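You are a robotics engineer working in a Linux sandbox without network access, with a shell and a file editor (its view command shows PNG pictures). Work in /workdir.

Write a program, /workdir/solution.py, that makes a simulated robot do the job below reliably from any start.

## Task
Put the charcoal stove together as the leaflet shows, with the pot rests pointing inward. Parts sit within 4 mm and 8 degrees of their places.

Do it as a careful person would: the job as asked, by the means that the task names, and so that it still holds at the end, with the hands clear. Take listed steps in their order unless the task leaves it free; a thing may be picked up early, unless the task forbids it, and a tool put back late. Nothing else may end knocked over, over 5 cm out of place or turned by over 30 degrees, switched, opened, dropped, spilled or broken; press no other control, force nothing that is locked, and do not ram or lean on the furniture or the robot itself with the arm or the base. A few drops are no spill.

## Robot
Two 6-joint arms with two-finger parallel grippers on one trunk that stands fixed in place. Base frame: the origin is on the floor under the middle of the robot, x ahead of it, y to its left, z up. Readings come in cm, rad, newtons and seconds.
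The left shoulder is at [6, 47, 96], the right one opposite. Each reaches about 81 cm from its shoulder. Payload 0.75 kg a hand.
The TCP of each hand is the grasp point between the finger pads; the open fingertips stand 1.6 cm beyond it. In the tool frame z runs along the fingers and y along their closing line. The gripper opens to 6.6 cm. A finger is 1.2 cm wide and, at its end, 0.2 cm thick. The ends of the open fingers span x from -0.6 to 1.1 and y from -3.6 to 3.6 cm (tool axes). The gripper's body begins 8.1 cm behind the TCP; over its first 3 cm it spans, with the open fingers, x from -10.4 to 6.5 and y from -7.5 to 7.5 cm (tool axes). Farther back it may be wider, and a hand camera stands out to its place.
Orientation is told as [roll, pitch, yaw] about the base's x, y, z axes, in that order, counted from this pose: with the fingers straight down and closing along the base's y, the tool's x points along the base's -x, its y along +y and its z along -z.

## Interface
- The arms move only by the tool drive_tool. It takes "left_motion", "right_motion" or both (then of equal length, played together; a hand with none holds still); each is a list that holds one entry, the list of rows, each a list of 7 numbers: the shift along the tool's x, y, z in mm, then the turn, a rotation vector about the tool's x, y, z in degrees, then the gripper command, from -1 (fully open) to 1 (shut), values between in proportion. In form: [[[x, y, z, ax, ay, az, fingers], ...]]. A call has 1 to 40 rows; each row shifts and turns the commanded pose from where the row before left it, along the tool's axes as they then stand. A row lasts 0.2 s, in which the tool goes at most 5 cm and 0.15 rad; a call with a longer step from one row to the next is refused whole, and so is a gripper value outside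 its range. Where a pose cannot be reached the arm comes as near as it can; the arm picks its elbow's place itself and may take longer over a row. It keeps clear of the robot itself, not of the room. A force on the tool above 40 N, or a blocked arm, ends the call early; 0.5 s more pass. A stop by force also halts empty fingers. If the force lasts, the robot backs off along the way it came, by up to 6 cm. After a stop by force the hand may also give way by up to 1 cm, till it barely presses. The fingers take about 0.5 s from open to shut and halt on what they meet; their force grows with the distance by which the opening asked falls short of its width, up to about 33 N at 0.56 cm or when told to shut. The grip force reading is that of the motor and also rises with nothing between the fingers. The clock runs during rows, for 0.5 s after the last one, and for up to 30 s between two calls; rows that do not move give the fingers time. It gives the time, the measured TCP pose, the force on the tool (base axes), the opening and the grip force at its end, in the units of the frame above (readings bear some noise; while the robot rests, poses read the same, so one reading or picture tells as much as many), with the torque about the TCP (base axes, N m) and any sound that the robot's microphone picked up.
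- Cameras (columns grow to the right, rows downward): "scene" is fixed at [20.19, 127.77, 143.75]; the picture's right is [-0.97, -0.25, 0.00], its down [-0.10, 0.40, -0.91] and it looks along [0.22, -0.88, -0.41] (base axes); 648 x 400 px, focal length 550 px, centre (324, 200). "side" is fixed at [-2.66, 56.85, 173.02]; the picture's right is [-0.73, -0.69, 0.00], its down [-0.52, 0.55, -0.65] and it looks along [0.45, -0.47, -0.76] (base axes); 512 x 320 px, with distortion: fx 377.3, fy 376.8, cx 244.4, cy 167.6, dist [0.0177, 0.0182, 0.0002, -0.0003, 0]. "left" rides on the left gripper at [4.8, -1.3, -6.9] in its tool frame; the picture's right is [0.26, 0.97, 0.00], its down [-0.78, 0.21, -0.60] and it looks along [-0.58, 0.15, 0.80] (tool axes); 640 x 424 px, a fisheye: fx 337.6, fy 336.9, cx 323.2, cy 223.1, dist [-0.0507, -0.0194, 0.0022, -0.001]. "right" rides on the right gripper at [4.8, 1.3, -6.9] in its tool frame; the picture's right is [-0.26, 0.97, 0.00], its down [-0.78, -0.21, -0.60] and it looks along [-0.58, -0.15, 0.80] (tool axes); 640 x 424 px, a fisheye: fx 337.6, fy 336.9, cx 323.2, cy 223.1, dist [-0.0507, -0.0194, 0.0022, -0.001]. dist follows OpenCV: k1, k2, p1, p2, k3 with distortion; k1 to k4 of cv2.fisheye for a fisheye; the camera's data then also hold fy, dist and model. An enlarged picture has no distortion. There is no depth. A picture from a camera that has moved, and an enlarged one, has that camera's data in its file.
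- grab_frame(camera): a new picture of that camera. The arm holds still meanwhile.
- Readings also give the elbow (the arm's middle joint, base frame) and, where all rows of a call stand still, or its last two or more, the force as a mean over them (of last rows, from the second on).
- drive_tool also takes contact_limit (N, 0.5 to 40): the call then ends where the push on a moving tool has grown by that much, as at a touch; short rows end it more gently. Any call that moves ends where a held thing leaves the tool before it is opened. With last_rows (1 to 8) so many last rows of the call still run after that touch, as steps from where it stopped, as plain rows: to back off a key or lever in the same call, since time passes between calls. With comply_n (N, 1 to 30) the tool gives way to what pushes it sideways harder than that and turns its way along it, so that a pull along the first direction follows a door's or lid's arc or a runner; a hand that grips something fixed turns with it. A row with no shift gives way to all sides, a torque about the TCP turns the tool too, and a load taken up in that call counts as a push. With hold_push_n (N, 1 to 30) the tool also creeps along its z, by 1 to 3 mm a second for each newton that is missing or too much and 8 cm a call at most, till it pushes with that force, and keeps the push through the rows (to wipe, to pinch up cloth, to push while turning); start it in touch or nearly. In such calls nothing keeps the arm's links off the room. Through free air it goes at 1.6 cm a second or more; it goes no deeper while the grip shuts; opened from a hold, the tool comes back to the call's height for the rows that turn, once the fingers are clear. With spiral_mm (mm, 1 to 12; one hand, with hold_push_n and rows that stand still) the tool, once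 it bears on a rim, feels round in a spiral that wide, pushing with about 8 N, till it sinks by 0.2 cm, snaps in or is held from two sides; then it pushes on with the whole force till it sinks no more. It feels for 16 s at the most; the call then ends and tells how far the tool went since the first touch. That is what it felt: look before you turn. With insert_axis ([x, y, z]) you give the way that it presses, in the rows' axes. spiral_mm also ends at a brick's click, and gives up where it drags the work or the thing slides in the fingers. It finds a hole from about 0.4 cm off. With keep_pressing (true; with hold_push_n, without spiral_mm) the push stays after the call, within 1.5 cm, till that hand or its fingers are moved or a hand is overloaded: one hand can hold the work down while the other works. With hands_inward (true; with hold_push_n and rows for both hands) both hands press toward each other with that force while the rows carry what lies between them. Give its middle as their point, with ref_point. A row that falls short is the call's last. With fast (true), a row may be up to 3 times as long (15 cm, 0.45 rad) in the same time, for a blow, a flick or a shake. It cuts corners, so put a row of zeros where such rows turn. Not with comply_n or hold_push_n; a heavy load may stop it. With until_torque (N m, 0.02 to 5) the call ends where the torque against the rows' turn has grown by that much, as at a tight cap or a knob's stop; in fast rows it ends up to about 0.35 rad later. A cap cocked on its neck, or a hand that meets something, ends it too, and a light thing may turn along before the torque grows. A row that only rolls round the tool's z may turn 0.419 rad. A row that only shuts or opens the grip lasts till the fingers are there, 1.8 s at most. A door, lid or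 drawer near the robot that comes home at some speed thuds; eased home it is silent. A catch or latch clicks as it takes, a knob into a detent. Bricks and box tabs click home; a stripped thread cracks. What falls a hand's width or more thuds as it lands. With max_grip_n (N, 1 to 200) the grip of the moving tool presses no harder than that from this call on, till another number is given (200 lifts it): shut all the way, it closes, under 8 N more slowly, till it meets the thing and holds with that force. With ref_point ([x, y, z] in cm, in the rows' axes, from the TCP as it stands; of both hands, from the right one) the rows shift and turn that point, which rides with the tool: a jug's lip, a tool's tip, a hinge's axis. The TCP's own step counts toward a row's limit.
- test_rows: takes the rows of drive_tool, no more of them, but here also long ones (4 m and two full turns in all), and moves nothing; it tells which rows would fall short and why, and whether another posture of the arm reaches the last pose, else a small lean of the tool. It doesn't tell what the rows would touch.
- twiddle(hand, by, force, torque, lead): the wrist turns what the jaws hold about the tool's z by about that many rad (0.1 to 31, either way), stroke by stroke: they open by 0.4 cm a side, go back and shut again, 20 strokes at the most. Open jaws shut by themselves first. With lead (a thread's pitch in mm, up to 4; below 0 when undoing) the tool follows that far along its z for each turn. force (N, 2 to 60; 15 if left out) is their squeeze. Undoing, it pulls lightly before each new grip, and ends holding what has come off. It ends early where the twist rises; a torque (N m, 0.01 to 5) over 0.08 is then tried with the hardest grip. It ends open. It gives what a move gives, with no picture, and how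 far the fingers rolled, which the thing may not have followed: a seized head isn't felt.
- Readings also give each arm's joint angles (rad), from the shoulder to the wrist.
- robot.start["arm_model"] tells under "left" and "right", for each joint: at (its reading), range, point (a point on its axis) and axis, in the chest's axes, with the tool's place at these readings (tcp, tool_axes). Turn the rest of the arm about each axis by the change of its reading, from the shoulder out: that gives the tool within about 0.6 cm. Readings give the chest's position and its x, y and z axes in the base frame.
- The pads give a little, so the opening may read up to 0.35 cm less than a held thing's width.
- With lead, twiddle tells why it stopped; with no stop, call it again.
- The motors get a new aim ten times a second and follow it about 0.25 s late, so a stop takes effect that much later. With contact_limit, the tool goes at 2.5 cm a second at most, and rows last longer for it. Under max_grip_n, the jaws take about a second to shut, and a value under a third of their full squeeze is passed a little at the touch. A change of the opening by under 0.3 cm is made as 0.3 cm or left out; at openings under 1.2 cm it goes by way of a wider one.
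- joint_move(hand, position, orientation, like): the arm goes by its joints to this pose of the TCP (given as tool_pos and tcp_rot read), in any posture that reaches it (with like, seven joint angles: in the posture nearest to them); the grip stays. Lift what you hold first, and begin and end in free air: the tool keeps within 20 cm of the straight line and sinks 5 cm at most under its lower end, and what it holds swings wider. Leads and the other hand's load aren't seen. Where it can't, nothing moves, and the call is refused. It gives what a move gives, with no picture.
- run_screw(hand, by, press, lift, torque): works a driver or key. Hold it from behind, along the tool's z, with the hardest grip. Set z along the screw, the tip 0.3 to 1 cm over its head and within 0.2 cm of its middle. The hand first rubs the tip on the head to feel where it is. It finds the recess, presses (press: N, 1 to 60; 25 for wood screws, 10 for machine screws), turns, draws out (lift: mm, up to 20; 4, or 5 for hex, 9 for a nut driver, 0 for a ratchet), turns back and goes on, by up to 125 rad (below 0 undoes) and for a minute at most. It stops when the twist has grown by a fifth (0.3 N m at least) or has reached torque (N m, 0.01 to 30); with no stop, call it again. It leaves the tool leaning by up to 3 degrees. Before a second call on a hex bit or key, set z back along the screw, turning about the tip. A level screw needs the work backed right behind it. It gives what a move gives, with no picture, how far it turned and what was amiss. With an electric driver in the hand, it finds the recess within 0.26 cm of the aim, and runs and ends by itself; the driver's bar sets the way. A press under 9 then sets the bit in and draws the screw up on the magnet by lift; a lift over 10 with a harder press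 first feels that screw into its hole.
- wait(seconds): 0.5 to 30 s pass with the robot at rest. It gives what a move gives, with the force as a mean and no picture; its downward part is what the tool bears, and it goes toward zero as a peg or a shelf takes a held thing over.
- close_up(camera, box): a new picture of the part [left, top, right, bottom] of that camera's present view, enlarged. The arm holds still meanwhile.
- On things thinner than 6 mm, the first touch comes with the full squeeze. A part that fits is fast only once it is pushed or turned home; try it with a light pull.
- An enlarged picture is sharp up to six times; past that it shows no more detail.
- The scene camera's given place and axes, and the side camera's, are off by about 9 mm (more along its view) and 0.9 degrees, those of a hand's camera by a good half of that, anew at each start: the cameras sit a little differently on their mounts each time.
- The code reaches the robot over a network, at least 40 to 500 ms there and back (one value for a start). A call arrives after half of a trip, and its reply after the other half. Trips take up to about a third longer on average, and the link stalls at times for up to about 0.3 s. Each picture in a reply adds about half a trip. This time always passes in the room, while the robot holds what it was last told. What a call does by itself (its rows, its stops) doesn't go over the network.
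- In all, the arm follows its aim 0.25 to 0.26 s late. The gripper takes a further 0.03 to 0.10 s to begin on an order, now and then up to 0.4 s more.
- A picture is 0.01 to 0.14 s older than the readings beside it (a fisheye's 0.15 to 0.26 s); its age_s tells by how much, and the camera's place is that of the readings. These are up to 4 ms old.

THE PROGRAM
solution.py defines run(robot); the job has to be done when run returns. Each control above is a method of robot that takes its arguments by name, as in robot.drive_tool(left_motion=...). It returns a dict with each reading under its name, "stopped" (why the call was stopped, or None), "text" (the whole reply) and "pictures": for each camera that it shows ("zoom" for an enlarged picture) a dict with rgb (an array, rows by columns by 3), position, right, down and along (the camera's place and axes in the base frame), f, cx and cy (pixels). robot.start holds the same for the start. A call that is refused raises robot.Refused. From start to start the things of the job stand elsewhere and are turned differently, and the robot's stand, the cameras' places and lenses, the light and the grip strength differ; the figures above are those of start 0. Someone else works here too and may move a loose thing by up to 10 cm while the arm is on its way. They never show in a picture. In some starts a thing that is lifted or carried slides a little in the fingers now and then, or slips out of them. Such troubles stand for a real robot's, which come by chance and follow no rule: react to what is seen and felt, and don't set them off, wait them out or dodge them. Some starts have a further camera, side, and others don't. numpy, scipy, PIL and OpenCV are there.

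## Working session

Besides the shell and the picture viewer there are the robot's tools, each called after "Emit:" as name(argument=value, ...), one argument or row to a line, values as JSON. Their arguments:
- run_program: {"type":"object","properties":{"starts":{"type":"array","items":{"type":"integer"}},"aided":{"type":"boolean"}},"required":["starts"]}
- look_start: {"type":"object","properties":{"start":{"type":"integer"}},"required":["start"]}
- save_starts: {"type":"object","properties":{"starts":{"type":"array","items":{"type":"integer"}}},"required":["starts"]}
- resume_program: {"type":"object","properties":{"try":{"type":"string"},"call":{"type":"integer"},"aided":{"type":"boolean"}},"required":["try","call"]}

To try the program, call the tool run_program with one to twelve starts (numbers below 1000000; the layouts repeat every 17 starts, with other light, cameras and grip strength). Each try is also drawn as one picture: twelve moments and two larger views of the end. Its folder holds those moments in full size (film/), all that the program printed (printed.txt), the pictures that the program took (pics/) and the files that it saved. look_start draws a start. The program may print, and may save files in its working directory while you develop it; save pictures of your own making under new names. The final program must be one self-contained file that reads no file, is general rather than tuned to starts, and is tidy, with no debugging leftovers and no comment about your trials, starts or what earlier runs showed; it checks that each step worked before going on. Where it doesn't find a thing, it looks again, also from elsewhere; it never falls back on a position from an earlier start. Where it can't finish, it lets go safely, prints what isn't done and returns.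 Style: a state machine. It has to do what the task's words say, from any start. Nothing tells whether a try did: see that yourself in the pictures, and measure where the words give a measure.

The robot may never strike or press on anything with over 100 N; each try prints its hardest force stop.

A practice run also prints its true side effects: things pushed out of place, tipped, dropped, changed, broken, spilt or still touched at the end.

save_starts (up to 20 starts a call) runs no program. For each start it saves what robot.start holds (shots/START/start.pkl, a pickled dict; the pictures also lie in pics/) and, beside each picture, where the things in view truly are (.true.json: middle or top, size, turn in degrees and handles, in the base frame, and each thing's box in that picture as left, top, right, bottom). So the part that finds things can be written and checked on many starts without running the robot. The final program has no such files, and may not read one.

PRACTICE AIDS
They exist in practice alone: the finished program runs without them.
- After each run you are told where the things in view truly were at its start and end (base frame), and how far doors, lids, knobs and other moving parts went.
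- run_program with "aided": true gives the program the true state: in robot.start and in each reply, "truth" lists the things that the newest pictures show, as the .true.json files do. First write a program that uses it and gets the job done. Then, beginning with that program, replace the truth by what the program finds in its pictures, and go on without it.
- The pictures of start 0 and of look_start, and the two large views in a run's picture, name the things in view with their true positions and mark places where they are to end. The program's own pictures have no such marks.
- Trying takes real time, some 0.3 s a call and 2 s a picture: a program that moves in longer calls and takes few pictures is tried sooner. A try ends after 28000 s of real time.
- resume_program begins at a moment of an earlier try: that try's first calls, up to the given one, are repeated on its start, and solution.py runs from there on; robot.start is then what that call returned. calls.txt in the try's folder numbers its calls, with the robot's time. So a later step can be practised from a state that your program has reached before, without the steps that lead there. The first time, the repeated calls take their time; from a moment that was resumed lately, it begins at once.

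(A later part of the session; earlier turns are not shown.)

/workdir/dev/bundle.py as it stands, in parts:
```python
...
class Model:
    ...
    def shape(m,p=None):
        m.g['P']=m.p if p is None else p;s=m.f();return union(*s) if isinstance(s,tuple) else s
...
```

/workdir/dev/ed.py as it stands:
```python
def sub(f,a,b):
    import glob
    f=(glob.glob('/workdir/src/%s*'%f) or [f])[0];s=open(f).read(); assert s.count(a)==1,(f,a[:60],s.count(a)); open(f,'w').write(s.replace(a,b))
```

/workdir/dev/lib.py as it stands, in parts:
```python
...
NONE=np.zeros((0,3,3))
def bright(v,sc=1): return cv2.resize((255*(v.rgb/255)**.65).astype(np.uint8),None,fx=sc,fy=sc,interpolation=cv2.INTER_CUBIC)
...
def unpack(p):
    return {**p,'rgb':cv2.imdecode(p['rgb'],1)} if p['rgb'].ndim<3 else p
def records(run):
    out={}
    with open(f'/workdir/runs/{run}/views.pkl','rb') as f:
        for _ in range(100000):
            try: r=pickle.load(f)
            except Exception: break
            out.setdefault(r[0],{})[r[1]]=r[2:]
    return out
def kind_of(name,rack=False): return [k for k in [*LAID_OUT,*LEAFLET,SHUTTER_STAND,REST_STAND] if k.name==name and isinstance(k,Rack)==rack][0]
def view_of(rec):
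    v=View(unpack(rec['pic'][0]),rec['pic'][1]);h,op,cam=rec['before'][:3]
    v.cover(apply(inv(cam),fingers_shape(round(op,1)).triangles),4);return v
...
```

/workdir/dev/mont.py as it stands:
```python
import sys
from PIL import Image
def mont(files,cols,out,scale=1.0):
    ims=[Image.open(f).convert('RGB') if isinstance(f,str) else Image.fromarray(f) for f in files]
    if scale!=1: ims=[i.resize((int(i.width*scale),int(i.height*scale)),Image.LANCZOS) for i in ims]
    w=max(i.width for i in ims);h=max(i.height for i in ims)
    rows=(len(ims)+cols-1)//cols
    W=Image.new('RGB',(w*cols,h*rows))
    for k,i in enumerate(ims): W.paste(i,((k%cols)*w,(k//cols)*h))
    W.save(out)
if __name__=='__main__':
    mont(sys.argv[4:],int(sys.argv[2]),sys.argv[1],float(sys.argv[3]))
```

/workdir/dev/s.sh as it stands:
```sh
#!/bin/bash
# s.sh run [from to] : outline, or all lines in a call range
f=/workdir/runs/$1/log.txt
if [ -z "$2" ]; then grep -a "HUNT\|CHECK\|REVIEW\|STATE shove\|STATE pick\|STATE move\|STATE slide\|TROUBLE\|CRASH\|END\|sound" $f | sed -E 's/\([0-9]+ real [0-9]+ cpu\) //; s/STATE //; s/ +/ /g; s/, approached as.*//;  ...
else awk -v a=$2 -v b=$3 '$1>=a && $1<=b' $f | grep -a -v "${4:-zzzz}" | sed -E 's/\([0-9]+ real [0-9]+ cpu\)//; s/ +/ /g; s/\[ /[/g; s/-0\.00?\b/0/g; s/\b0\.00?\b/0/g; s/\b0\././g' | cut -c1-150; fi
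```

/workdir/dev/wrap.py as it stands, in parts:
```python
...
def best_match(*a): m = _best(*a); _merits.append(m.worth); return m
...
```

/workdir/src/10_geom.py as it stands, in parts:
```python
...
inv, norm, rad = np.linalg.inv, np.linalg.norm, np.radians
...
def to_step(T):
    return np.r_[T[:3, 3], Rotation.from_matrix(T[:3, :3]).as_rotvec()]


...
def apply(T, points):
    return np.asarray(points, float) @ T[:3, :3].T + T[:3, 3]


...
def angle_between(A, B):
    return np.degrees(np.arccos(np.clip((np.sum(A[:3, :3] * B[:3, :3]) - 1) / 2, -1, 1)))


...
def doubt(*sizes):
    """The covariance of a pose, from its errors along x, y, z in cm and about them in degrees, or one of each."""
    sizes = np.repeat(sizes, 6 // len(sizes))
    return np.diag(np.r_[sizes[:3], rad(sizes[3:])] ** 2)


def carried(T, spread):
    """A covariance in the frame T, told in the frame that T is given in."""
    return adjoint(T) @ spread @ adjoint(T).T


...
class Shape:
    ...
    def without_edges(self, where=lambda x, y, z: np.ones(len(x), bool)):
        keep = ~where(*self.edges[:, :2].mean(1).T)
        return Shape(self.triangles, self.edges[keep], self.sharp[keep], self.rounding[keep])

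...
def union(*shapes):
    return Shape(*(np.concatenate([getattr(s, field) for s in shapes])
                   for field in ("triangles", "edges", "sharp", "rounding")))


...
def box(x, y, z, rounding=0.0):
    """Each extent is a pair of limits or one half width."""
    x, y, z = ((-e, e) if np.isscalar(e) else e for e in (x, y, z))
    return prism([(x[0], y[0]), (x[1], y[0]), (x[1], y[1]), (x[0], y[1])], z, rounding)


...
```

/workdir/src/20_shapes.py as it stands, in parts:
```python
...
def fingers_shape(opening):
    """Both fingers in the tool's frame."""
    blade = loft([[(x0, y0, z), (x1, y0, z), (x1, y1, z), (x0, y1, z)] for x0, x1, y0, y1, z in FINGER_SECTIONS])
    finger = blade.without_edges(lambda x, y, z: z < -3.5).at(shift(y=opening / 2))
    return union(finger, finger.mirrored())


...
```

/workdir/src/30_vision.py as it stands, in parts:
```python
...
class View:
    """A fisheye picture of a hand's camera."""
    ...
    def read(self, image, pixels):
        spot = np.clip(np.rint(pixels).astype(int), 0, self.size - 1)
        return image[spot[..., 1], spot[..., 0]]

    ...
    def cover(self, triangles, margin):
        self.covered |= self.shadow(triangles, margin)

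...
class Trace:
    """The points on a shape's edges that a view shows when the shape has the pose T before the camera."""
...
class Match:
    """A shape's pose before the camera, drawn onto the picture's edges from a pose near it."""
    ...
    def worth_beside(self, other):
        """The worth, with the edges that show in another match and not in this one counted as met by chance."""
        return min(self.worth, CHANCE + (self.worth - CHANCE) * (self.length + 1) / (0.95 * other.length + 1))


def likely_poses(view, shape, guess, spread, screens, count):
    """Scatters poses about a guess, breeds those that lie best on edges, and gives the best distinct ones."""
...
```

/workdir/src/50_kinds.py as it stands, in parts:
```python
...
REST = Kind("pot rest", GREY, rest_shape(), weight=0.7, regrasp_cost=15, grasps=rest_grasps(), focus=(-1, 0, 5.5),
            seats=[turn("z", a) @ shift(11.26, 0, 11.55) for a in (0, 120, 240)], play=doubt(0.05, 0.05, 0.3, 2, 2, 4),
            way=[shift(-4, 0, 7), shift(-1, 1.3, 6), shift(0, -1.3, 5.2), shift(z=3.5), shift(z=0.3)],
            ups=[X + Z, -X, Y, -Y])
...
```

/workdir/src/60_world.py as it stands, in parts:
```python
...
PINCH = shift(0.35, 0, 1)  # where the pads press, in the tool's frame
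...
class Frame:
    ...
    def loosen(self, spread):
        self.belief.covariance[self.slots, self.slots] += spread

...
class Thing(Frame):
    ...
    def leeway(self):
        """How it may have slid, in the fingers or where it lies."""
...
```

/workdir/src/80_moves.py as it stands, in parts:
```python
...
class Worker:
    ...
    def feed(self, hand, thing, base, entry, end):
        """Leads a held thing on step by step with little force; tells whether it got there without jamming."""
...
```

View /workdir/pics/a.png

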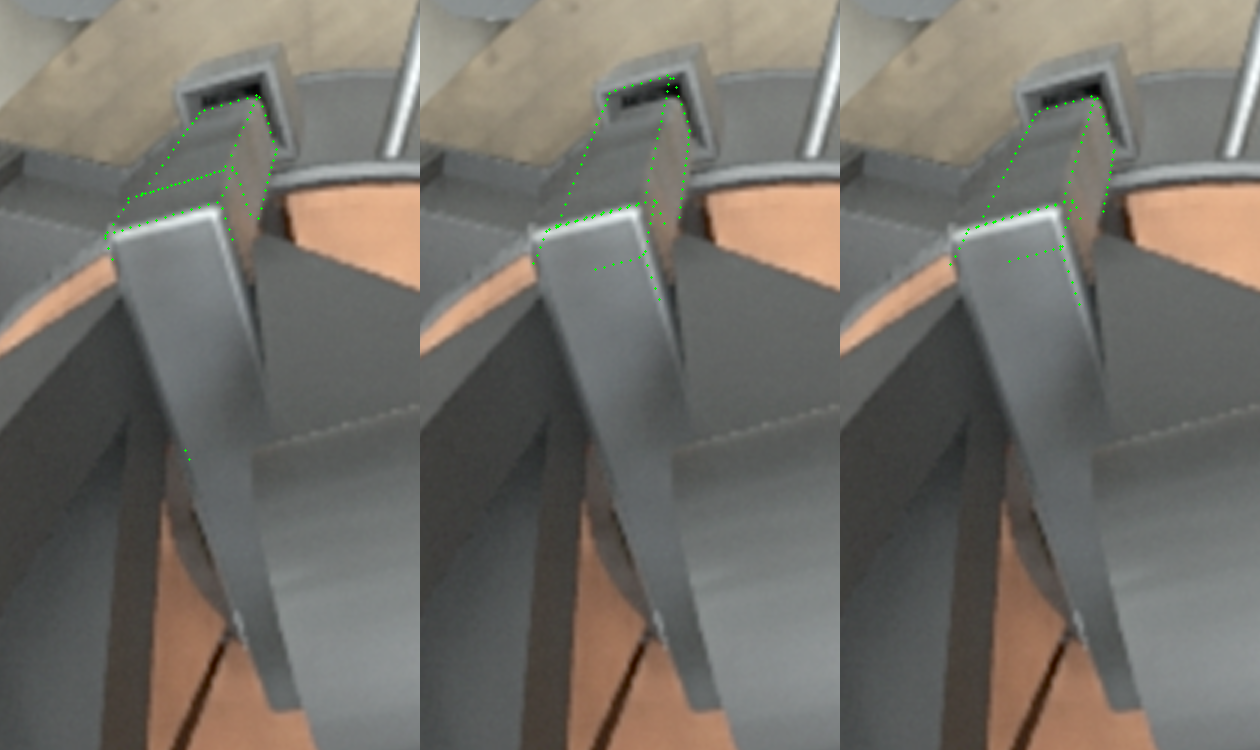

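```bash
cd /workdir && cat src/20_shapes.py; cat dev/g_phantom.py; cat dev/g_moved.py
```

```text
# ---------------------------------------------------------------- the stove's parts (cm)

def body_shape():
    """The origin is on the bench under the axis; the mouth faces -x."""
    shell = lathe([(10.21, 1.8), (10.21, 2.2), (10.17, 2.2), (8.05, 8.69), (10.06, 14.28), (10.32, 14.5),
                   (10.32, 14.61), (10.25, 14.72), (10.1, 14.79), (10.0, 14.45), (7.79, 8.61), (5.97, 8.61),
                   (6.07, 8.05), (5.02, 8.05), (5.02, 1.8)]).smoothed(lambda x, y, z: z > 14)
    pieces = [shell.without_edges(lambda x, y, z: (z < 7) & ((np.hypot(x, y) < 6) | (x < 0) & (abs(y) < 5))),
              box((-12.27, -8), 4.42, (5.88, 6.17), 0.04), box((-13.1, -8), 5.18, (1.8, 2.2), 0.04),
              box(6, 6, (1.8, 2.1)).without_edges()]
    cheek = [box((-12.27, -8), (4.15, 4.42), (2.2, 5.88)).without_edges(),
             box((-13.1, -12.8), (4.2, 5.18), (2.2, 6.17), 0.06),
             box((-12.8, -12.27), (4.92, 5.18), (2.2, 6.17), 0.06),
             box((-12.27, -12.01), (4.2, 5.18), (2.2, 6.17), 0.06)]
    leg = np.array([(2.93, 9.23, 12.35), (2.93, 12.53, 11.48), (2.52, 13.21, 11.35), (1.94, 13.58, 11.28)])
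    side = union(*cheek, bent_rod(np.r_[leg, leg[::-1] * (-1, 1, 1)], 0.29))
    socket = loft([[(11.26 + x * half, y * half, z) for x, y in ((-1, -1), (1, -1), (1, 1), (-1, 1))]
                   for half, z in ((0.83, 11.33), (0.83, 14.68), (0.74, 14.68), (0.54, 14.29))])
    rib = loft([[(6.86, y, 8.61), (8.67, y, 13.69), (9.88, y, 14.62), (7.74, y, 8.61)] for y in (-0.19, 0.19)])
    third = union(socket, rib, spindle([(0.7, 0), (0.7, 1.8)], 12).at(shift(8.07)))
    return union(*pieces, side, side.mirrored(), *(third.at(turn("z", a)) for a in (0, 120, 240)))


def pan_shapes():
    """The tray and its knob, which faces -x."""
    def outline(inset, z):
        half = [(-6.18 + inset, 3.85 - inset), (5.86 - 0.4 * inset, 3.85 - inset), (6.8 - inset, 3.27 - 0.4 * inset)]
        return [(x, -y, z) for x, y in half] + [(x, y, z) for x, y in half[::-1]]
    floor = loft([outline(0, 0), outline(0, 0.25)]).without_edges(lambda x, y, z: z > 0)
    walls = loft([outline(0, 0.25), outline(0, 2.38), outline(0.27, 2.38), outline(0.27, 0.29)])
    knob = spindle([(0.8, -10.4), (1.1, -10.1), (1.1, -8.2), (0.89, -8.0), (0.4, -8.0), (0.4, -6.18)])
    return union(floor, walls), knob.at(shift(z=1.27) @ turn("y", 90))


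def shutter_shapes():
    """The plate, across x, and its knob."""
    outline = [(0.6, 2.2), (0.6, 0.3), (0.9, 0), (4.39, 0), (4.7, 0.47), (4.7, 2.2)]
    leg = loft([[(x, y, z) for y, z in outline] for x in (-0.15, 0.15)]).without_edges(lambda x, y, z: z > 2)
    plate = box(0.15, 4.7, (2.2, 5.61), 0.03).without_edges(lambda x, y, z: z < 3)
    notch = box(0.15, 0.6, (2.15, 5), 0.03).without_edges(lambda x, y, z: z > 3)
    return union(plate, notch, leg, leg.mirrored()), box(0.69, 1.08, (5.64, 7.4), 0.17)


def grate_shape():
    """The bars and the lug run along y."""
    bars = [box((x - 0.37, x + 0.37), np.sqrt(5.3 ** 2 - x * x), (0, 0.65), 0.06)
            .without_edges(lambda x, y, z: abs(y) > 1) for x in 1.72 * np.arange(-2, 3)]
    ring = lathe([(5.0, 0), (5.8, 0), (5.8, 0.65), (5.0, 0.65)], steps=32)
    return union(ring, box(0.49, 1.6, (0.65, 2.46), 0.11), *bars)


def lining_shape():
    """The origin is on the cone's axis; the lining lies about +x."""
    return lathe([(5.68, 0), (7.58, 0), (10.25, 7.39), (10.05, 7.6), (8.63, 7.59)], 113.5, 16)


def rest_shape():
    """The origin is the peg's tip; the arm points along -x."""
    return union(box(0.49, 0.49, (0, 5.04), 0.09), box((-5.6, 0.49), 0.6, (5.04, 6.4), 0.1))


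def shutter_stand_shape():
    return union(box(2.2, 6, (0, 1.15), 0.05), box((0.22, 1.19), 4, (1.15, 2.95), 0.05),
                 box((-1.19, -0.22), 4, (1.15, 2.95), 0.05))


def rest_stand_shape():
    return union(box(2.4, 10, (0, 1.15), 0.05), box(1.4, 8, (1.15, 4.05), 0.05))


@functools.cache
def fingers_shape(opening):
    """Both fingers in the tool's frame."""
    blade = loft([[(x0, y0, z), (x1, y0, z), (x1, y1, z), (x0, y1, z)] for x0, x1, y0, y1, z in FINGER_SECTIONS])
    finger = blade.without_edges(lambda x, y, z: z < -3.5).at(shift(y=opening / 2))
    return union(finger, finger.mirrored())


FINGER_SECTIONS = [(-0.14, 0.85, 0, 0.13, 1.6), (-1.09, 1.38, 0.26, 1.35, -1.1), (-2.04, 1.91, 0.51, 2.52, -3.8),
                   (-2.4, 2.75, 0.5, 2.52, -4.8), (-2.5, 2.88, 0.5, 2.52, -5.3), (-2.5, 2.7, 0.5, 2.52, -5.9),
                   (-2.5, 2.0, 0.5, 2.52, -8.1)]


@functools.cache
def hand_balls(opening):
    """Balls that fill out the hand: the middle of each in the tool's frame, and its radius."""
    sections, balls = np.array(FINGER_SECTIONS[::-1]), []
    for z in (1.5, 0.9, 0.1, -0.9, -2.1, -3.6, -5.2, -7):
        x0, x1, y0, y1 = (np.interp(z, sections[:, 4], sections[:, k]) for k in range(4))
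        r = (y1 - y0) / 2
        balls += [(x, side * (opening / 2 + y0 + r), z, 1.2 * r) for x in (x0 + r, x1 - r) for side in (1, -1)]
    rail = [(x, y, -9.7, 2.1) for x in (-1.4, 1.4) for y in (-6, -3, 0, 3, 6)]
    cameras = [(x, y, z, r) for x, z, r in ((4.9, -8.4, 2.0), (-5, -12, 2.6), (-8.2, -12.2, 2.8)) for y in (-1.3, 1.3)]
    return np.array(balls + rail + cameras + [(0, 0, -14, 4), (0, 0, -20, 4.5)])
"""scores of seated rests, and of phantoms on empty sockets, in the pictures of check and review"""
from lib import *
import re
def stat(v,K,T,sc):
    m=best_match(v,K.shape,T,K.play+doubt(.1,.5),sc)
    if m.length<120: return None
    p=apply(m.pose,K.skin);s=v.shows(p,np.r_[apply(m.pose,K.shape.triangles),sc])&(K.skin_normals[:,2]>.5)
    return m.worth,(v.read(v.colours,v.project(p[s]))==K.colour).mean() if s.any() else 1,m.length
real,fake=[],[]
for run in sorted(sum((glob.glob('/workdir/runs/%s*/log.txt'%a) for a in sys.argv[1:]),[])):
    L=open(run).read();run=run.split('/')[-2];R=records(run)
    for n in sorted(set(map(int,re.findall(r'(\d+) \d+s CHECK pot rest \d',L)))|{int(n)-k for n in re.findall(r'(\d+) \d+s REVIEW pot',L) for k in (2,4)}):
        if 'pic' not in R.get(n,{}): continue
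        v=view_of(R[n]);th=R[n]['after'][4];B=th[0][2];tri=[apply(T,kind_of(k,r).shape.triangles) for k,r,T in th]
        for S in REST.seats:
            i=[i for i,t in enumerate(th) if t[0]=='pot rest' and norm((t[2]-B@S)[:3,3])<1]
            s=stat(v,REST,B@S,np.concatenate([t for j,t in enumerate(tri) if j not in i]))
            if s: (real if i else fake).append(s)
            if s and (i and (s[0]<.58 or s[1]<.6) or not i and s[0]>.45): print(run,n,'real' if i else 'fake',np.array(s))
for a in (real,fake): print(len(a));print(np.percentile(a,[0,2,10,50,90,98,100],axis=0).T)
"""every picture in which a held thing was taken to have moved"""
from lib import *
import re
for run in sorted(sum((glob.glob('/workdir/runs/%s*/log.txt'%a) for a in sys.argv[1:]),[])):
    L=open(run).read();run=run.split('/')[-2];R=None
    for n,name,m,d in re.findall(r'(\d+) \d+s +see . ([a-z ]+) True \[([\d. ]+)\] (\[.*\]) grip',L):
        m=np.array(m.split(),float)
        if len(m)<2 or m[1]<max(m[0]+.125,.5): continue
        R=R or records(run);rec=R[int(n)];v=view_of(rec);h,op,cam,T,th=rec['before'];K=kind_of(name)
        i=min((i for i,t in enumerate(th) if t[0]==name),key=lambda i:norm(apply(th[i][2],K.middle)))
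        sc=np.concatenate([NONE]+[apply(T,kind_of(k,r).shape.triangles) for j,(k,r,T) in enumerate(th) if j!=i])
        l0,l1=(Trace(v,K.shape,x[4][i][2],sc,900).length for x in (rec['before'],rec['after']))
        print(run,n,name,m,int(l0),int(l1),d,'' if (m[1]-.3)*l1>(m[0]-.3)*l0 else 'REJECT')
```

```bash
cd /workdir && sed -n '/^class Shape/,/^def lathe/p' src/10_geom.py; ls runs | grep -E '^0(2[0-9]|3)' | while read r; do [ -f runs/$r/views.pkl ] && echo -n "$r "; done
```

```text
class Shape:
    """A rigid body: triangles that hide things, and edges to look for in pictures.

    An edge holds its two ends and the normals of its two faces. A sharp edge
    shows from all sides, a smooth one only as an outline.
    """

    def __init__(self, triangles, edges, sharp, rounding):
        self.triangles, self.edges, self.sharp, self.rounding = triangles, edges, sharp, rounding

    def at(self, T):
        edges = self.edges @ T[:3, :3].T
        edges[:, :2] += T[:3, 3]
        return Shape(apply(T, self.triangles), edges, self.sharp, self.rounding)

    def mirrored(self):
        image = self.at(np.diag([1.0, -1, 1, 1]))
        return Shape(image.triangles[:, ::-1], image.edges, self.sharp, self.rounding)

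    def without_edges(self, where=lambda x, y, z: np.ones(len(x), bool)):
        keep = ~where(*self.edges[:, :2].mean(1).T)
        return Shape(self.triangles, self.edges[keep], self.sharp[keep], self.rounding[keep])

    def smoothed(self, where=lambda x, y, z: True):
        blunt = np.asarray(where(*self.edges[:, :2].mean(1).T))
        return Shape(self.triangles, self.edges, self.sharp & ~blunt, self.rounding)

    def on_edges(self, which, share, outline, eye):
        """Points along some edges, where they show to the eye once the edges are rounded off."""
        a, b, n1, n2 = self.edges[which].transpose(1, 0, 2)
        points, out = b + (a - b) * share[:, None], n1 + n2
        grazing = unit(np.cross(b - a, eye - points))
        bulge = np.where(outline[:, None], grazing * np.sign(dot(grazing, out))[:, None], unit(out))
        return points + self.rounding[which, None] * (bulge - out / np.maximum(1 + dot(n1, n2), 0.3)[:, None])

    def surface(self, count):
        """Points spread over the surface, and the normals there."""
        a, b, c = self.triangles.transpose(1, 0, 2)
        normals = np.cross(b - a, c - a)
        area = np.cumsum(norm(normals, axis=1))
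        i = np.searchsorted(area, (np.arange(count) + 0.5) * area[-1] / count)
        u, v = (np.arange(count)[:, None] * step % 1 for step in (0.754878, 0.569840))
        u, v = np.where(u + v > 1, (1 - u, 1 - v), (u, v))
        return a[i] + u * (b - a)[i] + v * (c - a)[i], unit(normals[i])


def union(*shapes):
    return Shape(*(np.concatenate([getattr(s, field) for s in shapes])
                   for field in ("triangles", "edges", "sharp", "rounding")))


def loft(rings, closed=False, rounding=0.0):
    """The solid whose cross-sections are these polygons."""
    rings = np.asarray(rings, float)
    n, m = rings.shape[:2]
    corners = rings.reshape(-1, 3)
    faces = [[i * m + j, i * m + (j + 1) % m, (i + 1) % n * m + (j + 1) % m, (i + 1) % n * m + j]
             for i in range(n if closed else n - 1) for j in range(m)]
    if not closed:
        faces += [list(range(m))[::-1], list(range((n - 1) * m, n * m))]
    triangles = corners[[(f[0], f[k], f[k + 1]) for f in faces for k in range(1, len(f) - 1)]]
    outward = int(np.sign(np.linalg.det(triangles).sum()))
    spots = corners[[[f[k * len(f) // 4] for k in range(4)] for f in faces]]
    normals = outward * unit(np.cross(spots[:, 2] - spots[:, 0], spots[:, 3] - spots[:, 1]))
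    sides = {}
    for face, normal in zip(faces, normals):
        for ends in zip(face, face[1:] + face[:1]):
            sides.setdefault(tuple(sorted(ends)), []).append(normal)
    edges = np.array([[corners[a], corners[b], *pair] for (a, b), pair in sides.items()])
    sharp = dot(edges[:, 2], edges[:, 3]) < 0.85
    return Shape(triangles[:, ::outward], edges, sharp, rounding * sharp)


def prism(outline, z, rounding=0.0):
    return loft([[(x, y, level) for x, y in outline] for level in z], rounding=rounding)


def box(x, y, z, rounding=0.0):
    """Each extent is a pair of limits or one half width."""
    x, y, z = ((-e, e) if np.isscalar(e) else e for e in (x, y, z))
    return prism([(x[0], y[0]), (x[1], y[0]), (x[1], y[1]), (x[0], y[1])], z, rounding)


def lathe(profile, sweep=360, steps=48):
020_start3 021_start3 022_start11 022_start15 022_start17 022_start18 022_start3 022_start8 023_start19 023_start20 023_start21 023_start23 023_start24 023_start27 024_start23 024_start24 024_start27 025_start15 025_start19 025_start20 025_start21 025_start23 025_start27 026_start15 026_start19 026_start25 026_start26 026_start28 026_start29 026_start30 026_start31 026_start32 026_start33 027_start12 027_start3 029_start38 029_start41 030_start34 030_start35 030_start38 030_start42 032_start44 032_start47 
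```

```bash
cd /workdir && cat > dev/g_joint.py <<'EOF'
"""held rests: the score of the tracked pose and of the best distinct alternative, for several shapes"""
from lib import *
import re
peg,arm=box(0.49, 0.49, (0, 5.04), 0.09), box((-5.6, 0.49), 0.6, (5.04, 6.4), 0.1)
P=peg.without_edges(lambda x,y,z:z>5)
shapes={'old':REST.shape,'peg':union(P,arm),'both':union(P,arm.without_edges(lambda x,y,z:(x>0)&(z<5.1)))}
out={k:[] for k in shapes};names=[]
for run in sorted(sum((glob.glob('/workdir/runs/%s*/log.txt'%a) for a in sys.argv[1:]),[])):
    L=open(run).read();run=run.split('/')[-2];R=records(run)
    for n in re.findall(r'(\d+) \d+s +see . pot rest True .* grip',L)[::3]:
        rec=R[int(n)];v=view_of(rec);th=rec['after'][4]
        i=min((i for i,t in enumerate(th) if t[0]=='pot rest'),key=lambda i:norm(apply(th[i][2],REST.middle)))
        sc=np.concatenate([NONE]+[apply(T,kind_of(k,r).shape.triangles) for j,(k,r,T) in enumerate(th) if j!=i])
        G=th[i][2];lee=carried(inv(rec['after'][2]@G)@PINCH,doubt(0.35, 0.08, 0.35, 2.5, 10, 2.5));names.append((run,n))
        for k,S in shapes.items():
            m=best_match(v,S,G,.01*lee+doubt(.015,.3),sc)
            alts=[Match(v,S,s,G,lee,sc) for s in likely_poses(v,S,G,lee,sc,5)]
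            alts=[a.worth_beside(m) for a in alts if angle_between(a.pose,m.pose)>4]
            out[k].append((m.worth,max(alts,default=.3)-m.worth,m.length,*to_step(inv(G)@m.pose)[:3]))
for k,a in out.items():
    a=np.array(a);print(k,len(a));print(np.percentile(a,[0,2,10,50,90,98,100],axis=0).T)
    print([(names[i],a[i,:2].round(2).tolist()) for i in np.argsort(-a[:,1])[:4]])
EOF
time dev/py g_joint.py 026 029 030 032
```

```text
old 237
[[  0.57   0.62   0.7    0.79   0.85   0.88   0.89]
 [ -0.59  -0.54  -0.49  -0.09   0.02   0.07   0.19]
 [150.   159.   243.6  387.   559.2  634.68 879.  ]
 [ -0.08  -0.04  -0.01   0.     0.01   0.03   0.11]
 [ -0.01  -0.01  -0.     0.     0.01   0.01   0.01]
 [ -0.03  -0.01  -0.     0.     0.01   0.01   0.03]]
[(('026_start26', '441'), [0.7, 0.19]), (('026_start32', '612'), [0.67, 0.13]), (('026_start26', '459'), [0.81, 0.1]), (('029_start41', '566'), [0.7, 0.09])]
peg 237
[[  0.6    0.64   0.7    0.79   0.85   0.88   0.9 ]
 [ -0.6   -0.56  -0.51  -0.1    0.01   0.07   0.2 ]
 [147.   155.16 212.4  360.   517.8  597.84 879.  ]
 [ -0.08  -0.04  -0.01   0.     0.01   0.04   0.11]
 [ -0.01  -0.01  -0.01   0.     0.01   0.01   0.01]
 [ -0.03  -0.01  -0.     0.     0.01   0.01   0.03]]
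[(('026_start26', '441'), [0.7, 0.2]), (('029_start41', '578'), [0.7, 0.12]), (('026_start26', '459'), [0.81, 0.11]), (('029_start41', '584'), [0.73, 0.09])]
both 237
[[  0.63   0.67   0.72   0.81   0.87   0.91   0.92]
 [ -0.62  -0.6   -0.55  -0.12   0.01   0.09   0.2 ]
 [135.   153.   195.   348.   491.4  567.36 879.  ]
 [ -0.08  -0.04  -0.01   0.     0.02   0.05   0.11]
 [ -0.01  -0.01  -0.01   0.     0.01   0.01   0.01]
 [ -0.03  -0.01  -0.     0.     0.01   0.01   0.03]]
[(('026_start26', '441'), [0.7, 0.2]), (('029_start41', '584'), [0.73, 0.12]), (('026_start26', '459'), [0.81, 0.11]), (('026_start26', '333'), [0.7, 0.11])]
real	0m59.947s
user	0m59.655s
sys	0m0.256s
```

```bash
cd /workdir && cat > dev/g_joint.py <<'EOF'
"""held things: the score of the tracked pose and of the best distinct alternative, with the far finger as a mask or a screen"""
from lib import *
import re
K=eval(sys.argv[1])
peg,arm=box(0.49, 0.49, (0, 5.04), 0.09), box((-5.6, 0.49), 0.6, (5.04, 6.4), 0.1)
S=union(peg.without_edges(lambda x,y,z:z>5),arm.without_edges(lambda x,y,z:(x>0)&(z<5.1))) if K is REST else K.shape
out={'mask':[],'screen':[]};names=[];ims=[]
for run in sorted(sum((glob.glob('/workdir/runs/%s*/log.txt'%a) for a in sys.argv[2:]),[])):
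    L=open(run).read();run=run.split('/')[-2];R=records(run)
    for n in re.findall(r'(\d+) \d+s +see . %s True .* grip'%K.name,L)[::3]:
        rec=R[int(n)];h,op,cam,_,th=rec['after']
        i=min((i for i,t in enumerate(th) if t[0]==K.name),key=lambda i:norm(apply(th[i][2],K.middle)))
        sc0=np.concatenate([NONE]+[apply(T,kind_of(k,r).shape.triangles) for j,(k,r,T) in enumerate(th) if j!=i])
        G=th[i][2];lee=carried(inv(cam@G)@PINCH,doubt(0.35, 0.08, 0.35, 2.5, 10, 2.5));names.append((run,n))
        F=fingers_shape(round(op,1)).triangles;near=F[:,0,1]*cam[1,3]>0
        for k in out:
            if k=='mask': v,sc=view_of(rec),sc0
            else:
                v=View(unpack(rec['pic'][0]),rec['pic'][1]);v.cover(apply(inv(cam),F[near]),4);sc=np.r_[sc0,apply(inv(cam),F[~near])]
            m=best_match(v,S,G,.03*lee+doubt(.015,.3),sc)
            alts=[Match(v,S,s,G,lee,sc) for s in likely_poses(v,S,G,lee,sc,5)]
            alts=[a.worth_beside(m) for a in alts if angle_between(a.pose,m.pose)>4]
            d=to_step(inv(G)@m.pose)
            out[k].append((m.worth,max(alts,default=.3)-m.worth,m.length,*d[:3],*np.degrees(d[3:])))
        if len(names)%20==1:
            im=bright(v,2)
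            for u,w in np.rint((Trace(v,S,m.pose,sc,3000).pixels[::2]+.5)*2-.5).astype(int): cv2.circle(im,(int(u),int(w)),1,(0,255,0),-1)
            ims.append(im[60*2:330*2,240*2:400*2])
for k,a in out.items():
    a=np.array(a);print(k,len(a));print(np.percentile(a,[0,2,10,50,90,98,100],axis=0).T)
    print([(names[i],a[i,:2].round(2).tolist()) for i in np.argsort(-a[:,1])[:4]])
mont(ims[:8],4,'/workdir/pics/a.png')
EOF
time dev/py g_joint.py REST 026 029 030 032
```

```text
mask 237
[[  0.64   0.68   0.73   0.81   0.87   0.91   0.92]
 [ -0.62  -0.61  -0.56  -0.13   0.01   0.07   0.15]
 [ 93.   153.   205.2  345.   484.2  568.2  879.  ]
 [ -0.14  -0.07  -0.02   0.     0.03   0.09   0.43]
 [ -0.02  -0.01  -0.01   0.     0.01   0.02   0.04]
 [ -0.06  -0.03  -0.01   0.     0.01   0.05   0.11]
 [ -0.27  -0.19  -0.12   0.01   0.13   0.22   0.35]
 [ -3.87  -1.08  -0.26   0.02   0.36   0.76   1.44]
 [ -0.34  -0.19  -0.11   0.01   0.13   0.22   0.41]]
[(('026_start26', '441'), [0.75, 0.15]), (('026_start26', '333'), [0.7, 0.11]), (('029_start41', '584'), [0.75, 0.1]), (('029_start41', '560'), [0.77, 0.07])]
screen 237
[[  0.56   0.67   0.73   0.81   0.87   0.89   0.91]
 [ -0.6   -0.59  -0.55  -0.11   0.03   0.09   0.15]
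 [195.   222.   276.   414.   564.   652.68 942.  ]
 [ -0.14  -0.1   -0.03   0.     0.02   0.09   0.3 ]
 [ -0.03  -0.01  -0.01   0.     0.01   0.02   0.04]
 [ -0.1   -0.08  -0.03  -0.     0.02   0.04   0.12]
 [ -0.35  -0.19  -0.11   0.07   0.34   0.47   0.6 ]
 [ -3.16  -0.98  -0.29   0.05   0.5    1.06   1.41]
 [ -0.59  -0.41  -0.23  -0.01   0.15   0.26   0.43]]
[(('026_start26', '379'), [0.56, 0.15]), (('026_start26', '441'), [0.77, 0.13]), (('026_start32', '606'), [0.7, 0.12]), (('029_start41', '578'), [0.75, 0.11])]
real	0m59.155s
user	0m58.809s
sys	0m0.259s
```

View /workdir/pics/a.png

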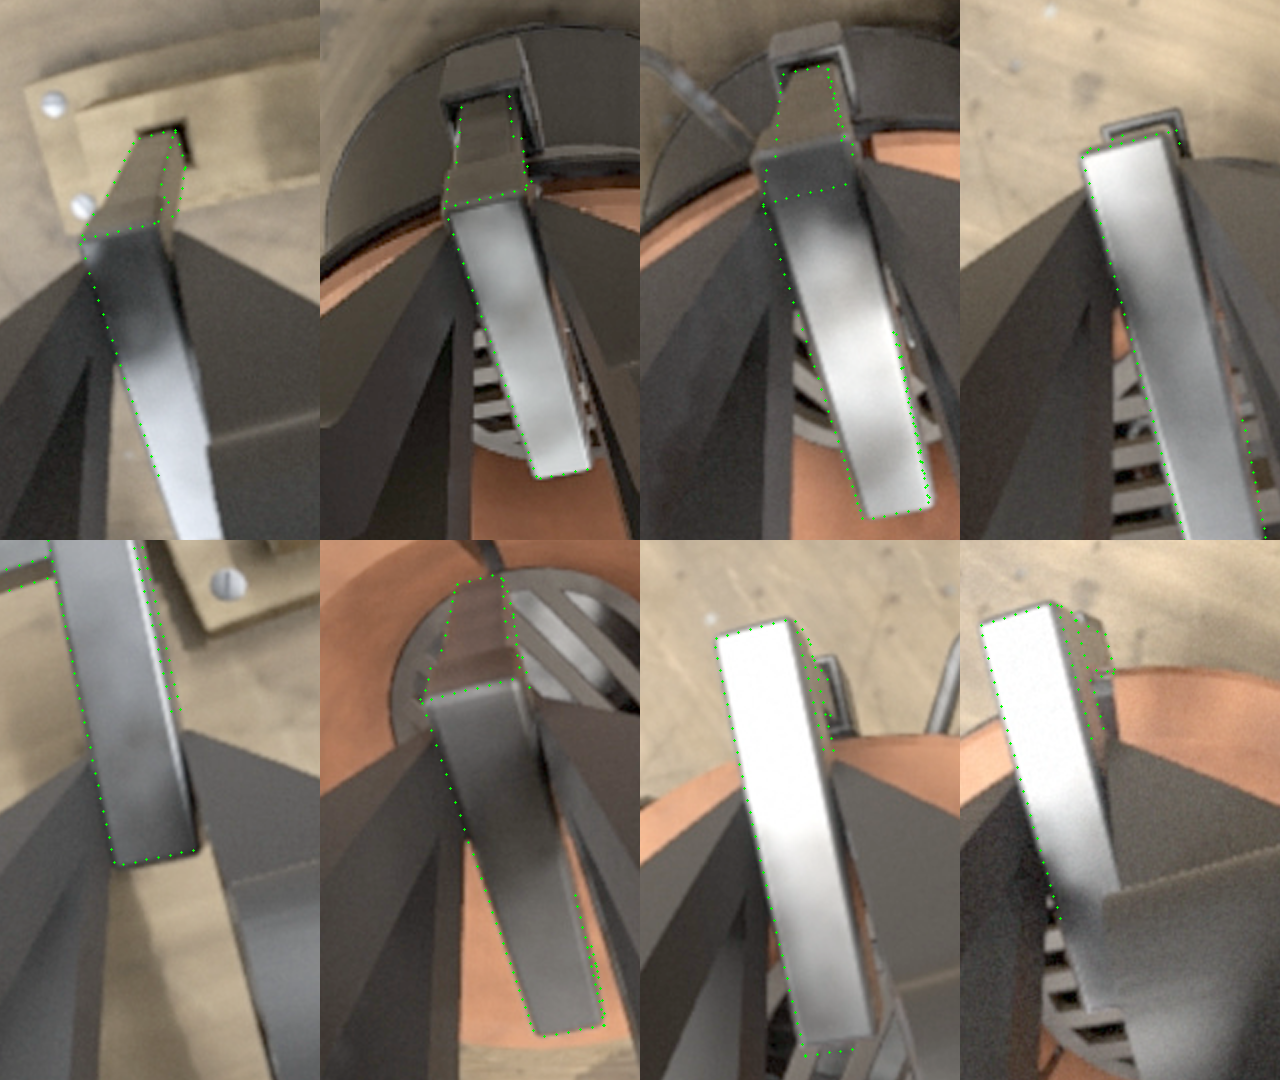

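```bash
cd /workdir && cat > dev/t.py <<'EOF'
from ed import sub
sub('20','''    return union(box(0.49, 0.49, (0, 5.04), 0.09), box((-5.6, 0.49), 0.6, (5.04, 6.4), 0.1))
''','''    return union(box(0.49, 0.49, (0, 5.04), 0.09).without_edges(lambda x, y, z: z > 5),
                 box((-5.6, 0.49), 0.6, (5.04, 6.4), 0.1).without_edges(lambda x, y, z: (x > 0) & (z < 5.1)))
''')
sub('80','''        return self.feed(hand, thing, base, entry, end)

''','''        fed = self.feed(hand, thing, base, entry, end)
        if not fed:
            thing.loosen(0.3 * thing.leeway())
        return fed

''')
EOF
dev/py t.py; dev/s.sh 032_start44 | head -40
```

```text
32 62s pick grate right to BENCH [ 46. -48. 1.] cost 9.2 at [30. 3.8 74.9] tilt 10 [0. 0.2 2.8]
44 82s TROUBLE stopped in row 6 (right hand): the held thing left the tool
51 92s HUNT grate [30. 4. 77.] 18 5.2[0.75 0.83]@[30.1 3.6 75.2]/1 3.4[0.22 0.87]@[19.5 3.6 80.1]/75
55 106s HUNT grate [30. 4. 75.] 6 5.4[0.75 0.83 0.81 0.81]@[30.1 3.6 75.1]/0
55 106s pick grate right to BENCH [ 48. -46. 1.] cost 9.2 at [30.1 3.6 75.1] tilt 0 [0. 0.4 2.8]
69 135s TROUBLE stopped in row 5 (right hand): the held thing left the tool
76 145s HUNT grate [30. 4. 77.] 18 5.2[0.75 0.82]@[30.2 3.6 75.2]/1 2.9[0.83 0.25]@[17. 3.6 79.9]/71
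80 160s HUNT grate [30. 4. 75.] 6 5.3[0.74 0.82 0.8 0.81]@[30.1 3.5 75.2]/0
80 160s pick grate right to BENCH [ 48. -46. 1.] cost 9.2 at [30.1 3.5 75.2] tilt 10 [ 0. -0.2 2.8]
89 182s TROUBLE the fingers don't get round the grate
89 182s pick grate right to BENCH [ 48. -46. 1.] cost 9.2 at [30.1 3.6 75.1] tilt 0 [ 0. -0.4 2.8]
108 209s pick ash pan right to body [-12. 0. 4.] cost 1.1 at [ 33.8 -16.2 75.2] tilt 20 [-4.4 -3.7 2.7]
149 251s CHECK ash pan None [-5.00 0.02 -0.01|0.1 -0.1 -0.1]
149 251s slide_pan (291 real 67 cpu)
175 285s CHECK ash pan 0 [0.04 -0.04 -0.00|-0.1 -0.1 1.0]
175 285s pick shutter right to body [-13. 0. 6.] cost 0.9 at [ 37.1 -29.9 79. ] tilt 40 [0.4 0. 7.7]
222 343s CHECK shutter 0 [0.01 -0.08 0.05|0.2 0.3 -0.2]
222 343s move_body (391 real 72 cpu)
256 399s pick grate right to body [0. 0. 9.] cost 0.0 at [ 47.5 -46.5 75.2] tilt 0 [ 0. -0.4 2.8]
270 421s !! sound thud
271 421s TROUBLE stopped in row 11 (right hand): the held thing left the tool
278 432s HUNT grate [ 49. -40. 77.] 18 5.1[0.79 0.78]@[ 47.9 -44.9 74.9]/2 3.9[0.78 0.78]@[ 23.7 -45.7 79.2]/57
282 446s HUNT grate [ 48. -45. 75.] 6 5.3[0.8 0.78 0.84 0.83]@[ 47.9 -44.9 74.9]/0
282 446s pick grate right to body [0. 0. 9.] cost 0.4 at [ 47.9 -44.9 74.9] tilt 20 [ 0. -0. 2.9]
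309 495s CHECK grate 0 [-0.13 0.09 -0.08|-0.4 0.2 -0.2]
309 495s pick lining left to body [-7. 0. 13.] cost 2.8 at [44.7 51.4 77.8] tilt 21 [ 9.4 -0.5 7.7]
346 553s CHECK lining 1 [0.04 0.04 0.04|-0.1 -0.2 -0.8]
346 553s pick lining left to body [ 3. 6. 13.] cost 4.6 at [38.2 35.6 77.8] tilt 36 [9.4 1. 7.7]
383 599s CHECK lining 1 [0.03 0.03 0.06|0.1 -0.2 -0.9]
383 599s CHECK lining 0 [-0.06 0.12 0.01|-0.2 0.0 0.7]
383 599s pick lining left to body [ 3. -6. 13.] cost 7.8 at [59.8 32.9 77.8] tilt 62 [ 8.2 -4.6 7.5]
428 655s CHECK lining 1 [0.02 0.02 0.06|0.0 -0.1 -1.1]
428 655s CHECK lining 2 [-0.18 0.09 0.06|0.2 -0.4 -1.2]
428 655s CHECK lining 0 [-0.07 0.12 0.04|-0.3 -0.1 0.6]
428 655s pick pot rest right to body [-4. -8. 15.] cost 0.4 at [ 53.3 -18.6 78.4] tilt 3 [-1. 0. 7.]
464 703s CHECK pot rest 2 [-0.10 -0.01 -0.10|-0.3 -1.7 0.5]
464 703s pick pot rest right to body [ 9. 0. 15.] cost 1.4 at [ 53.3 -24.5 78.4] tilt 22 [-1.4 0. 6.8]
505 750s CHECK pot rest 0 [-0.09 -0.00 -0.07|-0.4 -1.5 0.6]
505 750s CHECK pot rest 2 [-0.12 0.01 -0.15|-0.1 -1.9 0.2]
505 750s pick pot rest right to body [-4. 8. 15.] cost 2.2 at [ 53.4 -30.6 78.4] tilt 22 [-3.1 0. 6.8]
```

```bash
cd /workdir && dev/s.sh 032_start44 33 45 | cut -c1-140; echo; dev/s.sh 032_start44 60 69| cut -c1-140; echo;  dev/s.sh 032_start44 82 102| cut -c1-140; for r in runs/03[02]_* runs/026_*; do echo -n "$r "; grep -a "fingers \[" $r/log.txt | grep -a ", 0.0," | head -3 | sed 's/.*fingers//' | tr '\n' ' '; echo; done; sed -n '/^def grate_grasps/,/^$/p;/^GRATE/,/^[A-Z]* = /p' src/50_kinds.py
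```

```text
33 69s fingers [('r', 2.1, 2.11, 0)]
34 73s move r [30.6 3.1 82.7] err [.15 .15 .14] F [-2. -6. -.]
35 73s see r grate True [.78] [.17 -.33 -.24|.1 -.1 -.3] 
36 75s move r [30.7 3.1 79.3] err [.03 -.02 .13] F [. 1. 1.]
37 75s see r grate True [.77] [.03 0 .08|0 0 0] 
37 75s off beside .02 short .05
38 77s move r [30.7 3.4 76.7] err [-.07 -.12 -.15] F [-2. -5. 1.]
39 77s see r grate True [.74] [-.02 -.04 .06|0 0 0] 
39 77s off beside .14 short -.19
40 78s move r [30.7 3.4 76.8] err [-.07 -.01 -.13] F [-1. -1. -1.]
41 78s see r grate True [.74] [.01 0 .01|0 0 0] 
41 78s off beside .09 short -.14
42 79s fingers [('r', 0, .96, 32.2)]
43 81s !! drive_tool right [30.77, 3.52, 80.8] [1.08, .796, 0, 1.197, .119, .984, -.307] stopped in row 6 (right hand): the held thing left 
44 82s TROUBLE stopped in row 6 (right hand): the held thing left the tool; the commanded pose is now the measured one
44 82s STATE recover 
45 83s fingers [('r', 1.1, 1.09, .1)]

60 126s see r grate True [.79] [.01 -.02 .05|-.3 .1 0] 
60 126s off beside .27 short .07
61 128s move r [30.6 3.5 79.1] err [.04 -. -.01] F [-2. -6. .]
62 128s see r grate True [.78] [-.01 -.01 .04|0 0 0] 
62 128s off beside .06 short -.05
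63 129s move r [30.7 3.5 76.7] err [.03 -.03 -.03] F [1. . 1.]
64 129s see r grate True [.76] [.02 -.01 .06|-.1 .1 0] 
64 129s off beside .03 short -.10
65 131s fingers [('r', 0, .96, 32.5)]
66 132s move r [30.4 3.2 80.1] err [-.17 -.21 -.5 ] F [. 2. -6.]
67 132s see r grate True [.78] [.01 -.02 .05|-.3 .5 -.1] grip[-.05 -.02 -.24|-.5 .5 .1]
67 132s STATE put 
68 134s !! drive_tool right [30.7, 3.87, 88.46] [1.103, .848, 0, .82, .044, 1.461, -.232] stopped in row 5 (right hand): the held thing left
69 135s TROUBLE stopped in row 5 (right hand): the held thing left the tool; the commanded pose is now the measured one
69 135s STATE recover 

82 178s move r [30.7 2. 82. ] err [.04 -.38 -.37] F [-1. -3. 1.]
83 178s see r grate True [.78] [.07 -.03 -.13|-.6 .4 0] 
84 180s move r [30.7 3.3 79.6] err [. .38 .46] F [-2. -4. 2.]
85 180s see r grate True [.78] [0 0 .06|.1 -.1 .1] 
85 180s off beside .48 short .32
86 181s move r [30.4 2.8 79.2] err [-.25 -.14 -.03] F [-. -1. 1.]
87 181s see r grate True [.77] [0 .01 .03|0 0 0] 
87 181s off beside .30 short -.03
88 182s move r [30.8 3.4 79.7] err [.12 .52 .46] F [-1. -2. -.]
89 182s see r grate True [.77] [-.02 -.02 .03|-.1 0 0] 
89 182s off beside .62 short .32
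89 182s TROUBLE the fingers don't get round the grate
89 182s STATE recover 
89 182s STATE check 
89 182s STATE choose 
89 182s STATE pick grate right to BENCH [48. -46. 1.] cost 9.2 at [30.1 3.6 75.1] tilt 0 [. -.4 2.8]
90 184s fingers [('r', 3.4, 3.39, 0)]
91 185s move r [30.7 3.6 82.4] err [.1 .05 .07] F [-3. -6. -1.]
92 185s see r grate True [.79] [.01 .01 -.08|0 .2 0] 
93 187s move r [30.7 3.6 79.1] err [.05 .13 -.03] F [. 1. 2.]
94 187s see r grate True [.78] [-.01 0 .05|0 0 0] 
94 187s off beside .14 short -.09
95 189s move r [30.7 3.4 76.8] err [.01 -.07 .03] F [. 1. 1.]
96 189s see r grate True [.76] [.01 .01 .05|.1 0 0] 
96 189s off beside .06 short -.01
97 190s fingers [('r', 0, .96, 32.0)]
98 192s move r [30.6 3.4 80.4] err [-. -.04 -.32] F [. -. -5.]
99 192s see r grate True [.78] [-.02 .01 .03|.3 -.4 .3] grip[-.06 -.02 -.09|-.4 .2 -.3]
99 192s STATE put 
100 200s move r [47.5 -47.2 80.9] err [.04 -.02 .11] F [2. . -2.]
101 200s see r grate True [.8] [0 .02 .01|-.1 0 -.1] grip[-.04 -.02 -.10|-.4 0 -.2]
102 203s move r [47.5 -47.2 76.8] err [-.04 .08 .05] F [. 1. -1.]
runs/030_start34  [('r', 0.0, 0.25, 33.0)]  [('l', 0.0, 2.1, 32.4)]  [('r', 0.0, 2.1, 33.1)] 
runs/030_start35  [('r', 0.0, 0.22, 33.3)]  [('r', 0.0, 2.11, 32.3)]  [('r', 0.0, 2.11, 32.8)] 
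runs/030_start38  [('r', 0.0, 0.24, 33.3)]  [('l', 0.0, 2.1, 33.2)]  [('r', 0.0, 2.11, 33.2)] 
runs/030_start42  [('r', 0.0, 0.97, 22.2)]  [('r', 0.0, 0.25, 22.8)]  [('r', 0.0, 0.25, 22.6)] 
runs/032_start44  [('r', 0.0, 0.96, 32.2)]  [('r', 0.0, 0.96, 32.5)]  [('r', 0.0, 0.96, 32.0)] 
runs/032_start47  [('r', 0.0, 0.24, 33.1)]  [('r', 0.0, 2.1, 33.2)]  [('r', 0.0, 2.1, 32.9)] 
runs/026_start15  [('r', 0.0, 0.96, 33.2)]  [('r', 0.0, 0.24, 33.2)]  [('r', 0.0, 2.11, 33.0)] 
runs/026_start19  [('r', 0.0, 0.25, 20.9)]  [('r', 0.0, 2.12, 21.3)]  [('r', 0.0, 2.15, 21.1)] 
runs/026_start25  [('l', 0.0, 0.95, 30.9)]  [('r', 0.0, 0.25, 30.8)]  [('r', 0.0, 0.25, 30.7)] 
runs/026_start26  [('r', 0.0, 0.26, 33.3)]  [('r', 0.0, 2.11, 32.5)]  [('r', 0.0, 2.11, 33.8)] 
runs/026_start28  [('r', 0.0, 0.22, 32.9)]  [('l', 0.0, 2.1, 33.0)]  [('r', 0.0, 2.1, 32.7)] 
runs/026_start29  [('l', 0.0, 0.23, 33.2)]  [('l', 0.0, 2.11, 33.3)]  [('r', 0.0, 2.11, 33.2)] 
runs/026_start30  [('r', 0.0, 0.24, 25.2)]  [('r', 0.0, 2.12, 24.7)]  [('r', 0.0, 2.12, 25.3)] 
runs/026_start31  [('l', 0.0, 0.97, 24.0)]  [('r', 0.0, 0.25, 24.0)]  [('r', 0.0, 2.12, 23.7)] 
runs/026_start32  [('r', 0.0, 0.96, 33.0)]  [('r', 0.0, 0.23, 32.8)]  [('r', 0.0, 2.11, 32.9)] 
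runs/026_start33  [('l', 0.0, 0.96, 21.9)]  [('r', 0.0, 0.26, 22.1)]  [('l', 0.0, 2.13, 22.3)] 
GRATE = Kind("grate", GREY, grate_shape(), weight=2.5, twins=(0, 180), lookalikes=turn("z", range(15, 180, 15)),
             grasps=pinches((0, 0, 1.8), X, -Z, 1.0, 0.6, range(-40, 41, 10))
             + pinches((0, 0, 1.8), Y, -Z, 3.14, 0.6, range(-40, 41, 10), weakness=1),
             seats=[shift(z=8.05)], play=doubt(0.2, 0.2, 0.05, 0.6, 0.6, 4), way=[shift(z=9), shift(z=1.2), shift()])
LINING = Kind("lining", RED, lining_shape(), weight=3.0, tolerance=0.15, margin=0.26, grasps=lining_grasps(),
```

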